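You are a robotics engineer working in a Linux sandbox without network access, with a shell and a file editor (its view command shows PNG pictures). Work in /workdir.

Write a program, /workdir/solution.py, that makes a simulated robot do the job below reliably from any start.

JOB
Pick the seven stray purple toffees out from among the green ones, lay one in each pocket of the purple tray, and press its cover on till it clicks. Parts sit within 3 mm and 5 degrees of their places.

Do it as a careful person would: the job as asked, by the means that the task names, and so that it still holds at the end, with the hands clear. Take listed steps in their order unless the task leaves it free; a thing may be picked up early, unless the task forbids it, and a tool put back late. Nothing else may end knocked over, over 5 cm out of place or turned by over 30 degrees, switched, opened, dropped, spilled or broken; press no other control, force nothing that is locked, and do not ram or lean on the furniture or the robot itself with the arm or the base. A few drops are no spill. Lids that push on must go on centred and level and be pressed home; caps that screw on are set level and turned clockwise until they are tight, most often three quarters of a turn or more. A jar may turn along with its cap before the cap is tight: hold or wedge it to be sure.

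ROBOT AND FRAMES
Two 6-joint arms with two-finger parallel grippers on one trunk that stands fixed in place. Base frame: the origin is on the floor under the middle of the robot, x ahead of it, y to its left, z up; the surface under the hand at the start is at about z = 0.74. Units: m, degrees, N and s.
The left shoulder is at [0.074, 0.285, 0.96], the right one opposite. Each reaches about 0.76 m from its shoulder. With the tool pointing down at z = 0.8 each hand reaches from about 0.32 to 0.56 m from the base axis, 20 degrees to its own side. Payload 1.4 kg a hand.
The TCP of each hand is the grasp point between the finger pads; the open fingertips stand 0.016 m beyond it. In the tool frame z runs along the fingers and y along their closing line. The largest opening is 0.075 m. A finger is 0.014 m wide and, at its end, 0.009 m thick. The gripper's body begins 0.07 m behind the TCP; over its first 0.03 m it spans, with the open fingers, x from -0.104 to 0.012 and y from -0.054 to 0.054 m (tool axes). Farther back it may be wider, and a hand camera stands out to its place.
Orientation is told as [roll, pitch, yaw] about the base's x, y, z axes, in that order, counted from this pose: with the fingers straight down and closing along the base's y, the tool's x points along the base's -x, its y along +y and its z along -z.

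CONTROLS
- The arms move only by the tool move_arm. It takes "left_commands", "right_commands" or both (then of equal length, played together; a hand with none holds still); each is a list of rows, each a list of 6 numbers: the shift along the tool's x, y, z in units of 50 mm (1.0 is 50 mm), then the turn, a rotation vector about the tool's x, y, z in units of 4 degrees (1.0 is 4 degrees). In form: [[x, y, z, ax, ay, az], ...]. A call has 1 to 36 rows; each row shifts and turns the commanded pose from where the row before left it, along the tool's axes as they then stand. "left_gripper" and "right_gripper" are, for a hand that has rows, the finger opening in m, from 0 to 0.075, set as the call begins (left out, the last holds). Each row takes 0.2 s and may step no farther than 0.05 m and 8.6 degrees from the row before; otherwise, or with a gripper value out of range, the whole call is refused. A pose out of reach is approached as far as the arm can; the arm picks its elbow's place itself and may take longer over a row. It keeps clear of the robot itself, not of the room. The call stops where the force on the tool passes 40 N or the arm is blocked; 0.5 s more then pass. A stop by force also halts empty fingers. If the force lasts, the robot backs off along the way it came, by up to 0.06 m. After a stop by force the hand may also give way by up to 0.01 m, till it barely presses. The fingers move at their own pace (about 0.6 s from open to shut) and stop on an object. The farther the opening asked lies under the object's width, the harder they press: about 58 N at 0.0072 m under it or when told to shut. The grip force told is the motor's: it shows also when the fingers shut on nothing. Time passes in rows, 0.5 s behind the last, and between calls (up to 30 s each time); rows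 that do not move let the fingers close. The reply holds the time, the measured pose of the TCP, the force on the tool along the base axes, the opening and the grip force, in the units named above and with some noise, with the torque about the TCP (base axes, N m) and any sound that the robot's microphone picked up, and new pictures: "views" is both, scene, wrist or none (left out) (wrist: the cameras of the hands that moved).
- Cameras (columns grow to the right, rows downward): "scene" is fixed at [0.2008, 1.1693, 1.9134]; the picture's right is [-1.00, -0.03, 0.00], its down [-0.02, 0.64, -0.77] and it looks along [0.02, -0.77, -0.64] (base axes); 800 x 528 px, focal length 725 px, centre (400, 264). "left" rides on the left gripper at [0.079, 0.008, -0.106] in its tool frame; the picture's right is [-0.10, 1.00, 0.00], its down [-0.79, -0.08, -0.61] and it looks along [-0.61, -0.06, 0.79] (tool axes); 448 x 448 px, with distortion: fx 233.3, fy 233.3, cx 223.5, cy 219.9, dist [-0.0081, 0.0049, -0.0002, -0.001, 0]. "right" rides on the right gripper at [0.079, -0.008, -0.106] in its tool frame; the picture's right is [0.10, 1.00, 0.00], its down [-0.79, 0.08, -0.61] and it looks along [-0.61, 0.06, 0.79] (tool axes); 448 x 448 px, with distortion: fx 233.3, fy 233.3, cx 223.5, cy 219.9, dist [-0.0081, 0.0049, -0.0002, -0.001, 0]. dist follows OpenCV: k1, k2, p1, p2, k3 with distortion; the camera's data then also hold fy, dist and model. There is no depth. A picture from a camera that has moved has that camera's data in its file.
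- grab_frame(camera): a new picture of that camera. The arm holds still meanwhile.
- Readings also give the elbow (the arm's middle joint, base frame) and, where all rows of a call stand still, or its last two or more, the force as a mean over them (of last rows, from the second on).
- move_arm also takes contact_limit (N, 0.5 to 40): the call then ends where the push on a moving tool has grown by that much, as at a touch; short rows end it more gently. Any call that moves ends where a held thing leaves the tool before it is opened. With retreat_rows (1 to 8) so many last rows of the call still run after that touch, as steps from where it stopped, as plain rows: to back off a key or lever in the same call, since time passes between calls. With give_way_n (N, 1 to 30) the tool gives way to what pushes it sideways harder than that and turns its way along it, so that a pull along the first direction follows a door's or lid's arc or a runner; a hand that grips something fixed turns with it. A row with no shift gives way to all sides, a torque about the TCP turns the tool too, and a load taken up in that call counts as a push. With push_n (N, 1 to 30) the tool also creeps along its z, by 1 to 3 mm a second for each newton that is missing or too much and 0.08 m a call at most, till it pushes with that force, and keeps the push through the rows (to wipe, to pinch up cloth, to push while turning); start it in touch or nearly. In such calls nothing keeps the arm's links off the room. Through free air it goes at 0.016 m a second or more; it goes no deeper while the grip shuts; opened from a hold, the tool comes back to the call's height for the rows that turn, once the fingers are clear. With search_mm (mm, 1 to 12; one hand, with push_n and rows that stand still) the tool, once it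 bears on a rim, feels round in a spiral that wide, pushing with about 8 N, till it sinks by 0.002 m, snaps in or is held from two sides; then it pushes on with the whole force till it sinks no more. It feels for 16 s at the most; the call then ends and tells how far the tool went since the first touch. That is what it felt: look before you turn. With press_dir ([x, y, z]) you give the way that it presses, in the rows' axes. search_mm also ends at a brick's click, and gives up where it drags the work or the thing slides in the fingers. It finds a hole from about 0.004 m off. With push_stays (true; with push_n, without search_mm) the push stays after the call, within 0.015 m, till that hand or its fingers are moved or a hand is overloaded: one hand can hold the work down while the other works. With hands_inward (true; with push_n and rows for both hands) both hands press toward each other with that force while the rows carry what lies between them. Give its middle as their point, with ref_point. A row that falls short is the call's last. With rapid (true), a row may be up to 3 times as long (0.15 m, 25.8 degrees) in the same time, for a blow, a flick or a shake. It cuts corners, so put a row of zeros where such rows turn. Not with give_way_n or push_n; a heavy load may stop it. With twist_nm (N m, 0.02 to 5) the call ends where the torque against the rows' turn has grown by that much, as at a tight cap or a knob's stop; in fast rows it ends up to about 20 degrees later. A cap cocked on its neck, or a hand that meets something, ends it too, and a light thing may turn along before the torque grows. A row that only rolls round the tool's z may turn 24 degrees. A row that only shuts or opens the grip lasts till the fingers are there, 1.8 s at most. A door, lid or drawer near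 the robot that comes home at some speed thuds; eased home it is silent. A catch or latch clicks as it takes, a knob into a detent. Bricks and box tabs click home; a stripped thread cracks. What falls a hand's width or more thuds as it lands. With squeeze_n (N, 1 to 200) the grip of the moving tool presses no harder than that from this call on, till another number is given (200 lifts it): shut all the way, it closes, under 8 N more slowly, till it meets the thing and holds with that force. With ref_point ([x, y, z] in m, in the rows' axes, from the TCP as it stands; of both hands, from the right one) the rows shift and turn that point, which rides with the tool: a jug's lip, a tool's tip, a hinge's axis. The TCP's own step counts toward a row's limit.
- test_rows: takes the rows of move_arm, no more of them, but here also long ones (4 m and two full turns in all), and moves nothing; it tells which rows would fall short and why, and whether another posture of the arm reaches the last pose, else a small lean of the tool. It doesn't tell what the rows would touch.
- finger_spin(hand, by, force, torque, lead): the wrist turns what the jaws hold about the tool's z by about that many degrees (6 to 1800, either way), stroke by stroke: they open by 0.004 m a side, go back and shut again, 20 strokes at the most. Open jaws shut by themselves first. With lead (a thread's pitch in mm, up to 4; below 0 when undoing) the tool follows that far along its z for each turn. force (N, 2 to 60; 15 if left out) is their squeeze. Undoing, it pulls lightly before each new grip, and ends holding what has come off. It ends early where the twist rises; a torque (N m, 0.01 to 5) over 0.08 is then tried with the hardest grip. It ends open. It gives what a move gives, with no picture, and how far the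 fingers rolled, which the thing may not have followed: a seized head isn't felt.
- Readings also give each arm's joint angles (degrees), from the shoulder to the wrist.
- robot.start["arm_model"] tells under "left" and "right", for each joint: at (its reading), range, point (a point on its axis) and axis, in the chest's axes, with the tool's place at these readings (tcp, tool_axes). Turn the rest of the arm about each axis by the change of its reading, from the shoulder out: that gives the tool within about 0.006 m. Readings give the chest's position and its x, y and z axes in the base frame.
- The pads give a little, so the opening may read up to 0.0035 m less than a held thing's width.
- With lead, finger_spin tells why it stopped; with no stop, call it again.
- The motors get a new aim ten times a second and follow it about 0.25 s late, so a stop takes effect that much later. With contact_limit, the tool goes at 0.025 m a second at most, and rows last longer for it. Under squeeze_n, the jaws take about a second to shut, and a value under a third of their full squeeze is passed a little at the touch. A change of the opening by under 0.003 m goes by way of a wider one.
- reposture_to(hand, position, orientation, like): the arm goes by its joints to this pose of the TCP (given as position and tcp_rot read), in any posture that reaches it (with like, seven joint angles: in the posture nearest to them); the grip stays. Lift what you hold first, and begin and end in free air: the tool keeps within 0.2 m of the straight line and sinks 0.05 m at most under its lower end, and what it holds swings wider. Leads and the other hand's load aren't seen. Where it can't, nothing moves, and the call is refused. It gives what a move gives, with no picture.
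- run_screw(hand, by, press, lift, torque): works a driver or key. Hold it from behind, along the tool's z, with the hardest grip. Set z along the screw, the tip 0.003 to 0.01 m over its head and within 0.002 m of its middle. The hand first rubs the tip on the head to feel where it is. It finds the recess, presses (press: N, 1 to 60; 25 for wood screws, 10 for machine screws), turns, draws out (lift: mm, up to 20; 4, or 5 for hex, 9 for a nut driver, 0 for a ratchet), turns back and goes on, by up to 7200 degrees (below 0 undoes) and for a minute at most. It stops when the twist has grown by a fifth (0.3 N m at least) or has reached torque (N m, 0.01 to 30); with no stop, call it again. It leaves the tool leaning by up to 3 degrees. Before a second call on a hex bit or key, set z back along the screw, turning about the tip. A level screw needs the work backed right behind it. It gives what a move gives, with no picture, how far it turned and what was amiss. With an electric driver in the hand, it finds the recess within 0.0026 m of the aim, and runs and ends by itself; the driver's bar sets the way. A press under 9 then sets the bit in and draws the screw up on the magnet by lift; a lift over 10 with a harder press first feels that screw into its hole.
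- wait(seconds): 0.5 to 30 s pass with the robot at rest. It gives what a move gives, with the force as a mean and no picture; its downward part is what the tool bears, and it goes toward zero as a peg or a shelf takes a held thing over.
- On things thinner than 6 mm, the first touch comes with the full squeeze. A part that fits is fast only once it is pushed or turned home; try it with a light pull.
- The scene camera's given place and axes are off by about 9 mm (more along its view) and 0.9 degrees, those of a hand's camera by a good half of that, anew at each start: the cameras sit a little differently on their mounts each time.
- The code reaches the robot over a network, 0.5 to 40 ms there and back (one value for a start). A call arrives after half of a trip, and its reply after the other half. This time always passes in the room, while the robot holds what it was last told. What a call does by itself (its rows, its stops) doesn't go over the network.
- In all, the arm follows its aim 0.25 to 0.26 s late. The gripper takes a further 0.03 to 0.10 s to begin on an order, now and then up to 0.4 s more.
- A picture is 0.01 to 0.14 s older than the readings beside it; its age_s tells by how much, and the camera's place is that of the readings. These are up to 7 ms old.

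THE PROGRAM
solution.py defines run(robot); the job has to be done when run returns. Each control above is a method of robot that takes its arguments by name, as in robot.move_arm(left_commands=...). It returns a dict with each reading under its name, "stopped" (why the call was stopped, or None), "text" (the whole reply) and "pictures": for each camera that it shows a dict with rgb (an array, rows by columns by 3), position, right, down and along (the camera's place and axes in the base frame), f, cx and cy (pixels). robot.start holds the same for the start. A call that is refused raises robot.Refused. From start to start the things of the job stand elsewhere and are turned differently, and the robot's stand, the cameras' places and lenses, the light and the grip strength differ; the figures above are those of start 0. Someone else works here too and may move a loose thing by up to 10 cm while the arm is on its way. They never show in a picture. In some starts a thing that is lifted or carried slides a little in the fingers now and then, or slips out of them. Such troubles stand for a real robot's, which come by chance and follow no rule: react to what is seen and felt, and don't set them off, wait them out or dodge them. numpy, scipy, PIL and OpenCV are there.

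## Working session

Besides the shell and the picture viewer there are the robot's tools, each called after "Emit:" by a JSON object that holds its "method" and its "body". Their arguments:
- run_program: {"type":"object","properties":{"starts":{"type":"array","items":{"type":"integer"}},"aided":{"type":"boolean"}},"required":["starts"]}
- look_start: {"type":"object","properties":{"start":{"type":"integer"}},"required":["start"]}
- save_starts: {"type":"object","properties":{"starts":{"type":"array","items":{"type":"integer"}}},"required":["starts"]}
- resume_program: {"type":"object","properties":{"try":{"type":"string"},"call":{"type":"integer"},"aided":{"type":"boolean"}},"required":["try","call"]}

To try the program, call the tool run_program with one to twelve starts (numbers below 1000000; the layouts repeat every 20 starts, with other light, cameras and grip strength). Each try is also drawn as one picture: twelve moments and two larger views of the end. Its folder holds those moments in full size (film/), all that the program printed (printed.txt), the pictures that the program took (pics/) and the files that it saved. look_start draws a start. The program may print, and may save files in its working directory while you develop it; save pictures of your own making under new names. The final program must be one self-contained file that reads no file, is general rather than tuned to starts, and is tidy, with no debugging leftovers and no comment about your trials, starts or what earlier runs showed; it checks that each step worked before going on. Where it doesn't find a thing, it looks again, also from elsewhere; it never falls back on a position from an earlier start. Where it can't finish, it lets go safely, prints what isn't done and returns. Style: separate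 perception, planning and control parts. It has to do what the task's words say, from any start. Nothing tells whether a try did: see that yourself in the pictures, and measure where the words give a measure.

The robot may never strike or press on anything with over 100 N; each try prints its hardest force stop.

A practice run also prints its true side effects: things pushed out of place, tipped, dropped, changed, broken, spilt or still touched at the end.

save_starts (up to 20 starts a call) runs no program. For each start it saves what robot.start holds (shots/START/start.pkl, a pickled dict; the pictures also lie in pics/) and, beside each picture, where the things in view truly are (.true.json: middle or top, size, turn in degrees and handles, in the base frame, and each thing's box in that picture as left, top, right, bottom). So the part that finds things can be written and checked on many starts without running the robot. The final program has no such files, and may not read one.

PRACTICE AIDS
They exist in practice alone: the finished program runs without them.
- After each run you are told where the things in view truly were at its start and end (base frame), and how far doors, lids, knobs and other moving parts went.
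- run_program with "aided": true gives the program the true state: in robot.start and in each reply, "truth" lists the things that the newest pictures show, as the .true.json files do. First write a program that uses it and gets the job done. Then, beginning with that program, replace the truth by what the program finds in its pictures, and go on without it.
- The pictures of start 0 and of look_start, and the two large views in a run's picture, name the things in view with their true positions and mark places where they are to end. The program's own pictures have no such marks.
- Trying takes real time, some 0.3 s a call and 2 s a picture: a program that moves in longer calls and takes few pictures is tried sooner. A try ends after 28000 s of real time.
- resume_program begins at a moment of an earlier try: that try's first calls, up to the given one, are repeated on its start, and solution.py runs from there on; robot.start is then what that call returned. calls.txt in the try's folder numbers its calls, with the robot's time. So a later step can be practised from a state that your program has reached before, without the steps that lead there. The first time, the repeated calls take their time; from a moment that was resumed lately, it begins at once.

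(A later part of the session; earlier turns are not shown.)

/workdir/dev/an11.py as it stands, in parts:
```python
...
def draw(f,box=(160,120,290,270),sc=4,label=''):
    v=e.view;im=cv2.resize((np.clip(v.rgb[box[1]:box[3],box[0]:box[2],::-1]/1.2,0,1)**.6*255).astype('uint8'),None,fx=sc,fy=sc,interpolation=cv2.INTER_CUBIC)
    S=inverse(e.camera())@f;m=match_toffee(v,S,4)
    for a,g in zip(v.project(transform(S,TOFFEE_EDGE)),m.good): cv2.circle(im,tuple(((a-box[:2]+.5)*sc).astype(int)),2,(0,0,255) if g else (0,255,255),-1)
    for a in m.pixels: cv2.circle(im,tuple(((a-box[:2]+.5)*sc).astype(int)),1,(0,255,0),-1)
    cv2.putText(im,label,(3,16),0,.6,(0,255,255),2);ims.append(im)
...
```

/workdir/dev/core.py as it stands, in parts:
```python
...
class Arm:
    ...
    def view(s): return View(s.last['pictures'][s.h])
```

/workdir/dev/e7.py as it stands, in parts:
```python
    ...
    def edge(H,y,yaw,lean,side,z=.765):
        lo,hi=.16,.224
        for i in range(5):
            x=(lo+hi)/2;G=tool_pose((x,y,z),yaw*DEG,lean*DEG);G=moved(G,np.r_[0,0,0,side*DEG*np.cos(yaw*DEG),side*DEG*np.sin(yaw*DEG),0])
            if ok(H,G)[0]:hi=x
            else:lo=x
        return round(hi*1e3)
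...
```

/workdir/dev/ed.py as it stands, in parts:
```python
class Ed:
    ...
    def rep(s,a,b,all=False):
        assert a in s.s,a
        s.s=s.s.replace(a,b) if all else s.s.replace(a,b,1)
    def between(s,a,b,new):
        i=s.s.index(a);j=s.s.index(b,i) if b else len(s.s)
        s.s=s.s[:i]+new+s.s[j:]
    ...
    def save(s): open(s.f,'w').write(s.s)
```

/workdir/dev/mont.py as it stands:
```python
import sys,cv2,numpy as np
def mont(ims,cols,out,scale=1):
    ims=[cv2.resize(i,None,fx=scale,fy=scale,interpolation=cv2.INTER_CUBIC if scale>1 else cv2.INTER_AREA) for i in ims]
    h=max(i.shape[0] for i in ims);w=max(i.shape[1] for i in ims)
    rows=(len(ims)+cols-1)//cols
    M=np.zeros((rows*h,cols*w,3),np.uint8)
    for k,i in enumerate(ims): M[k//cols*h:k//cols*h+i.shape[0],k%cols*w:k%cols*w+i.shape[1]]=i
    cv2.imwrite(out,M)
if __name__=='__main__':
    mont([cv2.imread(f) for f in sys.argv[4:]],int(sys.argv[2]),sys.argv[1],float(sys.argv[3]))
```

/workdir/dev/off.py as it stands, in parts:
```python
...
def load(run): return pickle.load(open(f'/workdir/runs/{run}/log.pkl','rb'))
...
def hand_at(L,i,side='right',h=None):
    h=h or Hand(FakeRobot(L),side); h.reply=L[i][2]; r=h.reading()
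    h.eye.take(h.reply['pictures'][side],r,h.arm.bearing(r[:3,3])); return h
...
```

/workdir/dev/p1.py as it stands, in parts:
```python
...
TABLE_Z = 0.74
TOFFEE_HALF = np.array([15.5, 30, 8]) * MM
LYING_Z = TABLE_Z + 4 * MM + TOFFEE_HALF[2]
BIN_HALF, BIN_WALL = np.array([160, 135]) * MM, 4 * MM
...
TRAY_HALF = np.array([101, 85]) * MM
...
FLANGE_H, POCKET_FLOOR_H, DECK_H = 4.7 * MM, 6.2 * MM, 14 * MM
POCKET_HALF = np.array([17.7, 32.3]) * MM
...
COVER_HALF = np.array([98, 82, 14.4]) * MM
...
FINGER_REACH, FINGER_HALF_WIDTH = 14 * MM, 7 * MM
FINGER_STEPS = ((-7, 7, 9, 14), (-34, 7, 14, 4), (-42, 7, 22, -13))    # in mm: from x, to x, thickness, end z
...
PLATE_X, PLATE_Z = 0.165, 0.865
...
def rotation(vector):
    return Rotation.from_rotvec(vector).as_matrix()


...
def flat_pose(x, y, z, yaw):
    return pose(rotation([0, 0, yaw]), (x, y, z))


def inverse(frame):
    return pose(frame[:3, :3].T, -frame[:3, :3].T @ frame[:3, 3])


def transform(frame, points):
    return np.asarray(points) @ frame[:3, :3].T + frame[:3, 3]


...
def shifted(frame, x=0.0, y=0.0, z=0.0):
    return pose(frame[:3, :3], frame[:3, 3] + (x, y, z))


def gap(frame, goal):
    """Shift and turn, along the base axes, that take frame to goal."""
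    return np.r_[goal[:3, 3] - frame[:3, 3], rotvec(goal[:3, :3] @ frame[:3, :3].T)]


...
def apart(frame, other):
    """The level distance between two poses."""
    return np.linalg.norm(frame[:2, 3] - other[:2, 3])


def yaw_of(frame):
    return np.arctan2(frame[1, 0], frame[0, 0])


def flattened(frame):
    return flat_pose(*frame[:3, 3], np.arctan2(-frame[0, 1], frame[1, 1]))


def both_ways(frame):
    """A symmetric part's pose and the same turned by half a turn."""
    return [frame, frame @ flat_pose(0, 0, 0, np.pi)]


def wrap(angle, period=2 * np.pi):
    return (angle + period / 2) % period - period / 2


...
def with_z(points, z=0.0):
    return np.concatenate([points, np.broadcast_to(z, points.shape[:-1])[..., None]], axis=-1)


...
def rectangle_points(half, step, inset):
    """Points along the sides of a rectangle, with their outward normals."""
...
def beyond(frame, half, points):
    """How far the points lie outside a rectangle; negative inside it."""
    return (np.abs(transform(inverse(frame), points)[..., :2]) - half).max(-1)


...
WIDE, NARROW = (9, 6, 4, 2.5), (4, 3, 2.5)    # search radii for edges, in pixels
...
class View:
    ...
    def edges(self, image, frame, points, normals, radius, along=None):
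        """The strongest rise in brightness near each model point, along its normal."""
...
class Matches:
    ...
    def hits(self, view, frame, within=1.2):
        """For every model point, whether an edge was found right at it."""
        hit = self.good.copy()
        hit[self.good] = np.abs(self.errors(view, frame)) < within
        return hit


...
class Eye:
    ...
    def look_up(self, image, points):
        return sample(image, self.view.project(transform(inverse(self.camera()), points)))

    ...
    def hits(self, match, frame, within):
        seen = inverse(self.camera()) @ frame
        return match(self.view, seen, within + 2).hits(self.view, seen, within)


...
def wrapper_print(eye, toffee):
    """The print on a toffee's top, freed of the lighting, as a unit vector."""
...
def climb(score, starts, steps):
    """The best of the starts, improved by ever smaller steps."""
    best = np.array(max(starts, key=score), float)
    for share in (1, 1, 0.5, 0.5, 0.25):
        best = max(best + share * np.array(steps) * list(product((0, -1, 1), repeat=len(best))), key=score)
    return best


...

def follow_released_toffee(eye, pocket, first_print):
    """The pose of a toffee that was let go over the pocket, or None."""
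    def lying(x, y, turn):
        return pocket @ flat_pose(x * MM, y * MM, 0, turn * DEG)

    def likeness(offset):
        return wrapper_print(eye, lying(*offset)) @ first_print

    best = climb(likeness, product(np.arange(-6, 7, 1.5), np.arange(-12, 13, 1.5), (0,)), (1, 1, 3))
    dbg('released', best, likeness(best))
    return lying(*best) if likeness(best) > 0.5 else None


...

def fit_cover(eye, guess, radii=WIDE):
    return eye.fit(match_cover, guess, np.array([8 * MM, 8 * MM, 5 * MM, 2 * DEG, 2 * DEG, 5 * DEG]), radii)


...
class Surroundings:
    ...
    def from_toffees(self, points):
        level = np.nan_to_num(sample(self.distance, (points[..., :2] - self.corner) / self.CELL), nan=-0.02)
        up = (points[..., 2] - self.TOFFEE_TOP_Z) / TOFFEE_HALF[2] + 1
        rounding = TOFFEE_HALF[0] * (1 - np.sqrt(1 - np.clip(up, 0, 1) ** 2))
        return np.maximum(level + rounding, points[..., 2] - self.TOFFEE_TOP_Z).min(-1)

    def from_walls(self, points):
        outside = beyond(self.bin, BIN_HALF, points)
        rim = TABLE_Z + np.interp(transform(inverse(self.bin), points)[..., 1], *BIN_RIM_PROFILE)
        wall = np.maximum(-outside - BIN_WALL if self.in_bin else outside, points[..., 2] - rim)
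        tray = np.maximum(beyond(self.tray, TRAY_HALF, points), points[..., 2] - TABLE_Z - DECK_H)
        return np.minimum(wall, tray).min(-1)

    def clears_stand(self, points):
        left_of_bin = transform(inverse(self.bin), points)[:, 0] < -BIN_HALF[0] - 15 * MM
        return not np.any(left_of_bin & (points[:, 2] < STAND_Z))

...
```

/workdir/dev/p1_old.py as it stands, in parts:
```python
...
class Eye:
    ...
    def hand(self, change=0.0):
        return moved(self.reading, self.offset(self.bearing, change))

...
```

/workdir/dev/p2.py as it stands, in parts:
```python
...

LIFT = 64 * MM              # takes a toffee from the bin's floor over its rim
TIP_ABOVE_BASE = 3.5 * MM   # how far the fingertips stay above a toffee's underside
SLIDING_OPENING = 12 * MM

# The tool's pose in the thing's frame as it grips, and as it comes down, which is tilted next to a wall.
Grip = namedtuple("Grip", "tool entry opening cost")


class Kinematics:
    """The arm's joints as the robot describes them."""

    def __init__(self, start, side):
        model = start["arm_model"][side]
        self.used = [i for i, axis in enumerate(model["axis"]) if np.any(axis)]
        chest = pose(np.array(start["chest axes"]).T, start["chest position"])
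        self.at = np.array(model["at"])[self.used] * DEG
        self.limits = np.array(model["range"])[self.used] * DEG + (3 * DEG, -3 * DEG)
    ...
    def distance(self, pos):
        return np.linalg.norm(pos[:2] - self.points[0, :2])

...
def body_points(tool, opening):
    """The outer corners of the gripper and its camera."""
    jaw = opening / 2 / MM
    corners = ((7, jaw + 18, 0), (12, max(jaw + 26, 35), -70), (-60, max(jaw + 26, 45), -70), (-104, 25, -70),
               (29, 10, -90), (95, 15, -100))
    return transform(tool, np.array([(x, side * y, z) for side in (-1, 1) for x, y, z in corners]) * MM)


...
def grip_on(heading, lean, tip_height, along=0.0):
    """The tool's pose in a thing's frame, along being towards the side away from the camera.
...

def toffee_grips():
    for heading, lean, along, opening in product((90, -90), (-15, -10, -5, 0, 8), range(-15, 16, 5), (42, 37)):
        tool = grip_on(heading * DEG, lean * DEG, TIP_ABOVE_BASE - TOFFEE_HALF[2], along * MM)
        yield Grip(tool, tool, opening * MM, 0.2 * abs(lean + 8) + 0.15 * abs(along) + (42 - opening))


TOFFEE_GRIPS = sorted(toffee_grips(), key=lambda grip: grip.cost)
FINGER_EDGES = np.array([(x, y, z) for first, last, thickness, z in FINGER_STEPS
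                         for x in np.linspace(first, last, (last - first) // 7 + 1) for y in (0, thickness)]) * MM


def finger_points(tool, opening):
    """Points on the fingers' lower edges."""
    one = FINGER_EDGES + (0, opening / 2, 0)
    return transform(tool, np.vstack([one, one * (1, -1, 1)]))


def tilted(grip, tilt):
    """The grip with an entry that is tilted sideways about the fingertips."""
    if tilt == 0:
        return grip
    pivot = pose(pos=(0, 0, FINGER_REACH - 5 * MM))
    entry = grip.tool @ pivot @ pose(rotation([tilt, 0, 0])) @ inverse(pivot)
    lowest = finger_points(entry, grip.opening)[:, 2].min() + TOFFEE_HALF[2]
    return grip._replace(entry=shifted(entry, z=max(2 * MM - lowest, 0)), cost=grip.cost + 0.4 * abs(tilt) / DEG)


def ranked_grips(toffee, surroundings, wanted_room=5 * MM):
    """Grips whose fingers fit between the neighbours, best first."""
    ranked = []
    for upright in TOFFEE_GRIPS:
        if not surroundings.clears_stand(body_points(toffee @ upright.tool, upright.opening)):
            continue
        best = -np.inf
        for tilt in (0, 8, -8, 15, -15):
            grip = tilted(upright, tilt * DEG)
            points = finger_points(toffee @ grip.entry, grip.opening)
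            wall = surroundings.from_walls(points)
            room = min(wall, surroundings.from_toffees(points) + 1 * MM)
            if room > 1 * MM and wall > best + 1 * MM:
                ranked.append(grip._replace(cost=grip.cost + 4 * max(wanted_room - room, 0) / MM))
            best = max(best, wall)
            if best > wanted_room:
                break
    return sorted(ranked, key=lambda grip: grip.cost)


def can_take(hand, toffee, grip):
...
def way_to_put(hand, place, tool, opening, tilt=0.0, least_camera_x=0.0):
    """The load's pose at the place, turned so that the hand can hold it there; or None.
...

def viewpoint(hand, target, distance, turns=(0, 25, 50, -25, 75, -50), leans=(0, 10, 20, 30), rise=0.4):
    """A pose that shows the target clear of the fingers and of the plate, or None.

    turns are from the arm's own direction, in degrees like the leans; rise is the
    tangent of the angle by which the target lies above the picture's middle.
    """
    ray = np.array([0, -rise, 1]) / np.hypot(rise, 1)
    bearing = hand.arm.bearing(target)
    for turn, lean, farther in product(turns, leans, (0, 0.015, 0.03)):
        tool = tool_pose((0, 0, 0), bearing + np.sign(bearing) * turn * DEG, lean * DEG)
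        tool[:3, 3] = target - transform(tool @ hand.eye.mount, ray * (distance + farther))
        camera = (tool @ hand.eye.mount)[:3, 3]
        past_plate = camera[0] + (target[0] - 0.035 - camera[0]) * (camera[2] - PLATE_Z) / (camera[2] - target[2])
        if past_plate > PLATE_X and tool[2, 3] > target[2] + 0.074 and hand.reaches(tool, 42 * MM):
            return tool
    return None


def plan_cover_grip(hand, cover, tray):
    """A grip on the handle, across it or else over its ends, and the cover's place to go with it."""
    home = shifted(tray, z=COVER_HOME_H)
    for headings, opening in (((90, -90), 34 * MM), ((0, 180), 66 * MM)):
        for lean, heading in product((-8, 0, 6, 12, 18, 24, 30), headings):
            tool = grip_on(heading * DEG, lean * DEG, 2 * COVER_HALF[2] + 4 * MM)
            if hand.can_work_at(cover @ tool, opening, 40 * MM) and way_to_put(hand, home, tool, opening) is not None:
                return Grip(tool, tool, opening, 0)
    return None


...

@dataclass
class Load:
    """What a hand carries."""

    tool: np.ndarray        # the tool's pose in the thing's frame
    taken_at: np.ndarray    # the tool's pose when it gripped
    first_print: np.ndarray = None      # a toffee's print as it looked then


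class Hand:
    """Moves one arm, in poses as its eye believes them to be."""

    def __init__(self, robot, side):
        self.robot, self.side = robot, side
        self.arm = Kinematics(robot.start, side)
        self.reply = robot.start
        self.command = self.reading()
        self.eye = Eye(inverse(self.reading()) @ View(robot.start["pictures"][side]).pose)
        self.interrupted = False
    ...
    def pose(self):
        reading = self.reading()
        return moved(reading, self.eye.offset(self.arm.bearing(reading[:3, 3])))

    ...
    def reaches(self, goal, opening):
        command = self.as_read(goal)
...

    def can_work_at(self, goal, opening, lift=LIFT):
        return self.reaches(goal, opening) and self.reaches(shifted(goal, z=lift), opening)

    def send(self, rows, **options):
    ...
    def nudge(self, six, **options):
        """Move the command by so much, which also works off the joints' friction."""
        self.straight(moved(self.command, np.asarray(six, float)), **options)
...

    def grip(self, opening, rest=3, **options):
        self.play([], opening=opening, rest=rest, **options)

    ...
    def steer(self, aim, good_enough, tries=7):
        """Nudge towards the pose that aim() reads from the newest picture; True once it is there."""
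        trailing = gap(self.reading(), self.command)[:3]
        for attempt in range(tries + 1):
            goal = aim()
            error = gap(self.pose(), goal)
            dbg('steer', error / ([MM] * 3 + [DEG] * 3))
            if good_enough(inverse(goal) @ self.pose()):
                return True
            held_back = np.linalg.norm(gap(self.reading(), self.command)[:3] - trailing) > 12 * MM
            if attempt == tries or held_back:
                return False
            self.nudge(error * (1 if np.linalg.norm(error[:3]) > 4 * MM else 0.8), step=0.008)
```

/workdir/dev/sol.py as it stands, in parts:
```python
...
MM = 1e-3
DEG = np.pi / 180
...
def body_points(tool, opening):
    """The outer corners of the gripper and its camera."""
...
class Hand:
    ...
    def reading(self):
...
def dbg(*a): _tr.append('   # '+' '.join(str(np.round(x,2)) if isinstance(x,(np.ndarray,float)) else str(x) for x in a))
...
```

```bash
cd /workdir/dev; python3 - <<'E'
from off import *
L=load('018_start6')
h=hand_at(L,160)
print(h.arm.limits.T/DEG)
print(body_points(h.reading(),.042)/MM)
for run in ('018_start6','018_start3','018_start0','018_start7'):
    L=load(run); last=-9
    for i,(n,k,r,who) in enumerate(L):
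        ks=[a for a in r if 'out of reach' in a]
        if ks:
            s=ks[0].split()[0]
            if i-last>6: print(run,i,who[-30:],r[s+'_position'],r[s+'_tcp_rot'],r[s+'_joint angles'],str(r[ks[0]])[:120])
            last=i
E
```

```text
[[-145.  -85.   25.  -85.    5. -115.]
 [ 170.  115.  172.   85.  175.  115.]]
[[315.19  38.75 830.2 ]
 [296.14  30.38 897.7 ]
 [233.22  59.46 878.22]
 [187.85  57.55 859.31]
 [291.95 -13.43 908.7 ]
 [347.49 -37.54 937.24]
 [290.64 -31.   805.39]
 [266.56 -53.68 867.79]
 [203.64 -24.61 848.31]
 [172.11  12.84 843.4 ]
 [285.65 -31.31 902.34]
 [338.05 -64.37 927.69]]
018_start6 159 ><genexpr>>fill_pocket>pick>go [0.297, 0.0066, 0.8158] [-19.3, 15.7, 155.2] [64.9, 22.4, 0.0, 126.8, 10.7, 104.7, -95.6] row 3 (row 3: the arm would meet the robot's body; short by 0.011 m and 0.0 degrees)
018_start6 272 ket>inspect_tray>look_at>swing [0.247, -0.2884, 0.8768] [-0.2, -10.4, 5.1] [3.9, -14.6, 0.0, 140.4, 43.9, 90.0, -1.2] row 3 (row 3: the arm would meet the robot's body; short by 0.005 m and 2.0 degrees)
018_start6 281 inspect_tray>look_at>swing [0.2458, -0.2865, 0.8791] [0.6, -10.5, 5.1] [3.7, -15.2, 0.0, 140.3, 44.5, 89.2, -1.3] row 3 (row 3: the arm would meet the robot's body; short by 0.006 m and 3.0 degrees)
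018_start6 370 ket>inspect_tray>look_at>swing [0.2463, -0.2843, 0.8778] [0.1, -10.2, 5.2] [4.7, -14.7, 0.0, 140.1, 44.4, 89.8, -0.5] row 3 (row 3: the arm would meet the robot's body; short by 0.006 m and 2.0 degrees)
018_start6 1216 ket>inspect_tray>look_at>swing [0.2472, -0.2896, 0.8805] [0.4, -11.2, 5.1] [2.9, -15.8, 0.0, 140.3, 44.3, 89.2, -2.1] row 3 (row 3: the arm would meet the robot's body; short by 0.005 m and 2.0 degrees)
018_start6 1240 inspect_tray>look_at>swing [0.2477, -0.2859, 0.8774] [0.2, -10.8, 5.1] [4.2, -14.8, 0.0, 140.4, 43.7, 89.6, -0.9] row 3 (row 3: the arm would meet the robot's body; short by 0.005 m and 2.0 degrees)
018_start6 1298 inspect_tray>look_at>swing [0.2459, -0.2865, 0.8798] [0.4, -10.4, 4.7] [3.9, -15.2, 0.0, 140.0, 44.8, 89.5, -0.9] row 3 (row 3: the arm would meet the robot's body; short by 0.006 m and 3.0 degrees)
018_start6 1324 inspect_tray>look_at>swing [0.2475, -0.287, 0.8775] [0.0, -11.3, 5.4] [4.1, -15.5, 0.0, 140.8, 43.3, 89.8, -1.3] row 3 (row 3: the arm would meet the robot's body; short by 0.005 m and 2.0 degrees)
018_start6 1364 ket>inspect_tray>look_at>swing [0.2466, -0.2853, 0.8783] [0.4, -10.4, 5.0] [4.2, -14.9, 0.0, 140.1, 44.3, 89.5, -0.7] row 3 (row 3: the arm would meet the robot's body; short by 0.005 m and 2.0 degrees)
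018_start6 1391 inspect_tray>look_at>swing [0.247, -0.2864, 0.8791] [0.2, -11.0, 5.2] [4.1, -15.4, 0.0, 140.4, 44.1, 89.6, -1.1] row 3 (row 3: the arm would meet the robot's body; short by 0.005 m and 2.0 degrees)
018_start6 1410 inspect_tray>look_at>swing [0.2466, -0.2863, 0.8789] [0.0, -10.3, 5.2] [4.3, -14.8, 0.0, 139.9, 44.5, 89.9, -0.9] row 3 (row 3: the arm would meet the robot's body; short by 0.006 m and 3.0 degrees)
018_start6 1432 et>pick>reach_down>steer>nudge [0.3087, 0.0187, 0.7798] [-21.7, 17.3, 163.4] [62.8, 29.2, 0.0, 130.7, -4.9, 101.7, -106.6] row 3 (row 3: the arm would meet the robot's body; short by 0.005 m and 4.0 degrees)
```

```bash
cd /workdir/dev; for p in p1 p2 p3; do cp $p.py ${p}_v3.py; done; cat ed.py; cat > /tmp/ed1.py <<'E'
import sys; sys.path.insert(0,'/workdir/dev')
from ed import Ed
e=Ed('p1.py')
e.between('def follow_released_toffee','def fit_cover','''def follow_seated_toffee(eye, toffee, first_print):
    """The pose of a toffee that lies in a pocket, near where it was; or None."""
    def lying(x, y, turn):
        return toffee @ flat_pose(x * MM, y * MM, 0, turn * DEG)

    def likeness(offset):
        return wrapper_print(eye, lying(*offset)) @ first_print

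    best = climb(likeness, product(np.arange(-6, 7, 1.5), np.arange(-12, 13, 1.5), (0,)), (1, 1, 3))
    dbg('seated', best, likeness(best))
    return lying(*best) if likeness(best) > 0.58 else None


def find_seated_toffee(eye, pocket):
    """The pose of a toffee in the pocket by its crimps alone, or None."""
    fit = eye.fit(match_toffee, pocket, np.array([2 * MM, 4 * MM, 0.1 * MM, 0.1 * DEG, 0.1 * DEG, 3 * DEG]), WIDE)
    return flattened(fit.pose) if fit.hits.mean() > 0.55 else None


def is_bare(eye, pocket):
    floor = transform(pocket, np.array(list(product((-9, 0, 9), range(-22, 23, 4), (-8,)))) * MM)
    return np.mean((eye.look_up(eye.view.green, floor) > 0.45) & (eye.look_up(eye.view.purple, floor) < 0.1)) > 0.95


''')
e.rep('''[:, 0] < -BIN_HALF[0] - 15 * MM''','''[:, 0] < -BIN_HALF[0] - 25 * MM''')
e.save()

e=Ed('p2.py')
e.between('LIFT = 64 * MM','class Kinematics','''LIFT = 64 * MM              # takes a toffee from the bin's floor over its rim
TIP_ABOVE_BASE = 3.5 * MM   # how far the fingertips stay above a toffee's underside
RELEASE_OPENING, SLIDING_OPENING = 37 * MM, 12 * MM
LONGEST_DRAW = 37 * MM      # how far the tray or the bin may be drawn out from under the plate

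# The tool's pose in the thing's frame as it grips, and as it comes down, which is tilted next to a wall.
Grip = namedtuple("Grip", "tool entry opening cost")
Move = namedtuple("Move", "cost toffee grip place")
Draw = namedtuple("Draw", "tool shift")


''')
e.rep('(-104, 25, -70)','(-104, 36, -70)')
e.between('def toffee_grips():','def viewpoint','''FINGER_EDGES = np.array([(x, y, z) for first, last, thickness, z in FINGER_STEPS
                         for x in np.linspace(first, last, (last - first) // 7 + 1) for y in (0, thickness)]) * MM


def finger_points(tool, opening):
    """Points on the fingers' lower edges."""
    one = FINGER_EDGES + (0, opening / 2, 0)
    return transform(tool, np.vstack([one, one * (1, -1, 1)]))


def entries(heading, lean, along):
    """One grip on a toffee with all the ways to come down to it: narrower, or tilted sideways about the fingertips."""
    tool = grip_on(heading * DEG, lean * DEG, TIP_ABOVE_BASE - TOFFEE_HALF[2], along * MM)
    pivot = pose(pos=(0, 0, FINGER_REACH - 5 * MM))
    cost = 0.2 * abs(lean + 8) + 0.3 * max(lean - 8, 0) + 0.15 * abs(along)
    grips = []
    for tilt, (opening, tightness) in product((0, 5, -5, 9, -9, 14, -14), ((42, 0), (38, 2), (35.5, 5))):
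        entry = tool @ pivot @ pose(rotation([tilt * DEG, 0, 0])) @ inverse(pivot)
        lowest = finger_points(entry, opening * MM)[:, 2].min() + TOFFEE_HALF[2]
        entry = shifted(entry, z=max(2 * MM - lowest, 0)) if tilt else tool
        grips.append(Grip(tool, entry, opening * MM, cost + tightness + 0.35 * abs(tilt) + (tilt != 0)))
    return grips


GRIPS = [entries(*choice) for choice in product((90, -90), (-10, -5, -15, 0, 8, 16, 24), (0, -5, 5, -10, 10, -15, 15))]
GRIP_FINGERS = np.array([[finger_points(grip.entry, grip.opening) for grip in row] for row in GRIPS])
GRIP_COSTS = np.array([[grip.cost for grip in row] for row in GRIPS])


def ranked_grips(toffee, surroundings, wanted_room=5 * MM):
    """Grips whose fingers fit between walls and neighbours, best first. A neighbour gives way to a light touch."""
    fingers = transform(toffee, GRIP_FINGERS)
    wall, neighbour = surroundings.from_walls(fingers), surroundings.from_toffees(fingers) + 2 * MM
    costs = GRIP_COSTS + (2 * np.maximum(wanted_room - wall, 0) + 1.5 * np.maximum(wanted_room - neighbour, 0)) / MM
    costs[np.minimum(wall, neighbour) < 0.5 * MM] = np.inf
    grips = [row[cost.argmin()]._replace(cost=cost.min()) for row, cost in zip(GRIPS, costs) if cost.min() < np.inf]
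    return sorted((grip for grip in grips if surroundings.clears_stand(body_points(toffee @ grip.entry, grip.opening))),
                  key=lambda grip: grip.cost)


def can_take(hand, toffee, grip):
    return hand.can_work_at(toffee @ grip.entry, grip.opening) and (
        grip.entry is grip.tool or hand.can_work_at(toffee @ grip.tool, 35 * MM))


def can_grip(hand, toffee):
    """Whether the hand could grip the toffee if it lay alone."""
    return any(can_take(hand, toffee, row[0]) for row in GRIPS)


def sight_cost(hand, tool):
    """Grows as the hand's camera nears the plate's edge."""
    return 0.6 * max(8 * MM - hand.past_plate(tool), 0) / MM


def plan_move(hand, toffee, grips, places, has_room=lambda tool: True):
    """The cheapest way to take the toffee to one of the places, which are given as (cost, pose); or None."""
    grips = [grip for grip in grips if can_take(hand, toffee, grip)]
    moves = [Move(grip.cost + cost + sight_cost(hand, way @ grip.tool), toffee, grip, way)
             for grip, (cost, place) in product(grips, places) for way in both_ways(place)]
    for move in sorted(moves, key=lambda move: move.cost):
        tool = move.place @ move.grip.tool
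        if has_room(tool) and hand.can_work_at(tool, RELEASE_OPENING):
            return move
    return None


def best_place(hand, tool, places, opening):
    """The cheapest of the places, turned either way, that the hand can take its load to; or None."""
    ways = [(cost + sight_cost(hand, way @ tool), way) for cost, place in places for way in both_ways(place)]
    for _, way in sorted(ways, key=lambda pair: pair[0]):
        if hand.reaches(way @ tool, opening) and hand.past_plate(way @ tool) > -10 * MM:
            return way
    return None


TOFFEE_FOOT = with_z(np.vstack([rectangle_points(TOFFEE_HALF[:2], 6 * MM, 1 * MM)[0], [(0, 0), (0, 0.015), (0, -0.015)]]))


def clear_places(surroundings, taker, takers_bin, pockets):
    """Places in the bin, in its frame, from which the taker can bring a toffee to a pocket; as (cost, pose)."""
    points = np.vstack([TOFFEE_FOOT, with_z(rectangle_points(np.array([30, 14]) * MM, 7 * MM, 0)[0])])
    spots = np.array(list(product(range(-110, 111, 5), range(-85, 91, 5), (0,)))) * MM
    scored = []
    for yaw in np.arange(0, 180, 15) * DEG:
        place = flat_pose(0, 0, LYING_Z - TABLE_Z, yaw)
        rooms = surroundings.room(transform(surroundings.bin, transform(place, points) + spots[:, None]))
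        for spot, room in zip(spots[rooms > 0], rooms[rooms > 0]):
            scored.append((min(room, 12 * MM) - 0.03 * taker.arm.distance(transform(takers_bin, spot)), shifted(place, *spot)))
    tried, places = [], []
    for _, place in sorted(scored, key=lambda pair: -pair[0]):
        if len(tried) < 14 and all(apart(place, other) > 25 * MM or abs(wrap(yaw_of(place) - yaw_of(other), np.pi)) > 40 * DEG
                                   for other in tried):
            tried.append(place)
            grips = ranked_grips(surroundings.bin @ place, surroundings, 8 * MM)[:12]
            moves = [plan_move(taker, shifted(takers_bin @ place, x, y), grips, pockets) for x, y in ((-0.008, 0), (0.008, 0.008))]
            if None not in moves:
                places.append((max(move.cost for move in moves), place))
    return places


def presses_on(hand, toffee):
    """The poses in which the hand can set its fingertips on the toffee's back."""
    presses = [toffee @ grip_on(heading * DEG, lean * DEG, TOFFEE_HALF[2])
               for lean, heading in product((-10, 0, 10, 20), (0, 180, 90, -90))]
    return [press for press in presses if hand.reaches(press, SLIDING_OPENING) and hand.reaches(shifted(press, z=LIFT), SLIDING_OPENING)]


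def plan_slide(hand, surroundings, grippers):
    """A press on a toffee and a shift to where one of the grippers can take it well; or None."""
    def has_room(press):
        return (surroundings.from_walls(finger_points(press, SLIDING_OPENING)) > 1 * MM
                and surroundings.clears_stand(body_points(press, SLIDING_OPENING)))

    toffee, shifts = surroundings.toffee, []
    foot = transform(toffee, TOFFEE_FOOT)
    for shift in np.array(list(product(range(-42, 43, 7), range(-42, 43, 7), (0,)))) * MM:
        swept = foot + shift * np.array([0.33, 0.66, 1])[:, None, None]
        pushed = -surroundings.from_toffees(swept).min()
        if pushed < 8 * MM and surroundings.from_walls(swept[-1]) > 2 * MM and np.linalg.norm(shift) > 9 * MM:
            shifts.append((0.15 * np.linalg.norm(shift) / MM + max(pushed / MM + 2, 0), *shift[:2]))
    presses = [press for press in presses_on(hand, toffee)
               if has_room(press) and surroundings.from_toffees(finger_points(press, SLIDING_OPENING)) > -1.5 * MM]
    best, least = None, np.inf
    for cost, x, y in sorted(shifts)[:40]:
        there = shifted(toffee, x, y)
        ends = (press for press in presses if has_room(shifted(press, x, y)) and hand.reaches(shifted(press, x, y), SLIDING_OPENING))
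        press = next(ends, None) if cost < least else None
        for grip in [] if press is None else ranked_grips(there, surroundings, 7 * MM)[:25]:
            if cost + grip.cost < least and any(can_take(gripper, shifted(there, x=-4 * MM), grip) for gripper in grippers):
                best, least = Draw(press, np.array([x, y])), cost + grip.cost
    return best


def free_run(frame, half, direction, cover, wanted):
    """How much of the wanted way a thing can be drawn before it meets the cover."""
    border, covers_border = (with_z(rectangle_points(size, 5 * MM, 0)[0]) for size in (half, COVER_HALF[:2]))
    for way in np.arange(0, wanted, MM):
        there = shifted(frame, *direction * way)
        if min(beyond(cover, COVER_HALF[:2], transform(there, border)).min(),
               beyond(there, half, transform(cover, covers_border)).min()) < 5 * MM:
            return way
    return wanted


def plan_tray_draw(hand, tray, pockets, cover, wanted):
    """The shut fingers in the middle one of these pockets, and the shift with which they draw the tray forward."""
    pocket = min(pockets, key=lambda pocket: abs(pocket[1, 3] - tray[1, 3]) - 0.3 * pocket[0, 3])
    pocket = max(both_ways(pocket), key=lambda way: way[0, 1])
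    slack, forward = 10 * MM, pocket[:2, 1]
    way = free_run(tray, TRAY_HALF, forward, cover, wanted)
    tool = pocket @ grip_on(90 * DEG, 0, 3 * MM - TOFFEE_HALF[2], POCKET_HALF[1] - FINGER_HALF_WIDTH - slack)
    return Draw(tool, forward * (way + slack)) if way > 4 * MM and hand.can_work_at(tool, 0) else None


def plan_bin_draw(hand, bin_pose, cover, wanted):
    """The shut fingers inside the bin's far wall, and the shift with which they draw it forward."""
    slack, forward = 12 * MM, bin_pose[:2, 1]
    way = free_run(bin_pose, BIN_HALF, forward, cover, wanted)
    for x, lean, heading in product((0, 0.03, -0.03), (0, 10, 20), (0, 180)):
        spot = bin_pose @ pose(pos=(x, BIN_HALF[1] - BIN_WALL - FINGER_STEPS[1][2] * MM - slack, 0))
        tool = spot @ grip_on(heading * DEG, lean * DEG, 28 * MM, -10 * MM)
        if way > 4 * MM and hand.can_work_at(tool, 0, 40 * MM) and hand.reaches(shifted(tool, *forward * (way + 2 * slack)), 0):
            return Draw(tool, forward * (way + slack))
    return None


def plan_pinch(hand, toffee):
    """The tool's pose in a seated toffee's frame with the fingertips beside it, just over the deck; or None."""
    over_deck = DECK_H - POCKET_FLOOR_H - TOFFEE_HALF[2] + 1 * MM
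    for lean, along in ((-5, 0), (-10, 0), (0, 0), (-15, 0), (-15, 6), (8, 0), (-15, 12)):
        for heading in (90, -90):
            tool = grip_on(heading * DEG, lean * DEG, over_deck, along * MM)
            if hand.can_work_at(toffee @ tool, RELEASE_OPENING, 30 * MM) and hand.past_plate(toffee @ tool) > 3 * MM:
                return tool
    return None


''')
e.rep('''            if hand.can_work_at(cover @ tool, opening, 40 * MM) and way_to_put(hand, home, tool, opening) is not None:''',
'''            if hand.can_work_at(cover @ tool, opening, 40 * MM) and best_place(hand, tool, [(0, home)], opening) is not None:''')
e.rep('''class Hand:
''','''@dataclass
class Seated:
    """A toffee in a pocket."""

    pose: np.ndarray        # in the tray's frame
    first_print: np.ndarray


class Hand:
''')
e.rep('''    def can_work_at(self, goal, opening, lift=LIFT):
        return self.reaches(goal, opening) and self.reaches(shifted(goal, z=lift), opening)
''','''    def past_plate(self, goal):
        """How far the camera would stand out beyond the plate's edge; behind it, the plate hides the work."""
        return (goal @ self.eye.mount)[0, 3] - PLATE_X

    def can_work_at(self, goal, opening, lift=LIFT):
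        return self.past_plate(goal) > -3 * MM and self.reaches(goal, opening) and self.reaches(shifted(goal, z=lift), opening)
''')
e.rep('''    def grip(self, opening, rest=3''','''    def draw(self, shift):
        """Move so far on the level against a friction that holds the soft arm back, then ease off."""
        def trailing():
            return gap(self.reading(), self.command)[:2]

        at_first, goal = trailing(), self.reading()[:2, 3] + shift
        for _ in range(6):
            rest = goal - self.reading()[:2, 3]
            if rest @ shift < 1.5 * MM * np.linalg.norm(shift) or np.linalg.norm(trailing() - at_first) > 25 * MM:
                break
            self.nudge(np.r_[rest, 0, 0, 0, 0], step=0.005, look=False)
        self.nudge(np.r_[at_first - trailing(), 0, 0, 0, 0], step=0.005, look=False)

    def grip(self, opening, rest=3''')
e.rep('''            if attempt == tries or held_back:''','''            if attempt == tries or held_back or (attempt > 1 and self.interrupted):''')
e.save()
E
python3 /tmp/ed1.py
```

```text
class Ed:
    def __init__(s,f): s.f='/workdir/dev/'+f; s.s=open(s.f).read()
    def rep(s,a,b,all=False):
        assert a in s.s,a
        s.s=s.s.replace(a,b) if all else s.s.replace(a,b,1)
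    def between(s,a,b,new):
        i=s.s.index(a);j=s.s.index(b,i) if b else len(s.s)
        s.s=s.s[:i]+new+s.s[j:]
    def before(s,a,new): s.rep(a,new+a)
    def save(s): open(s.f,'w').write(s.s)
```

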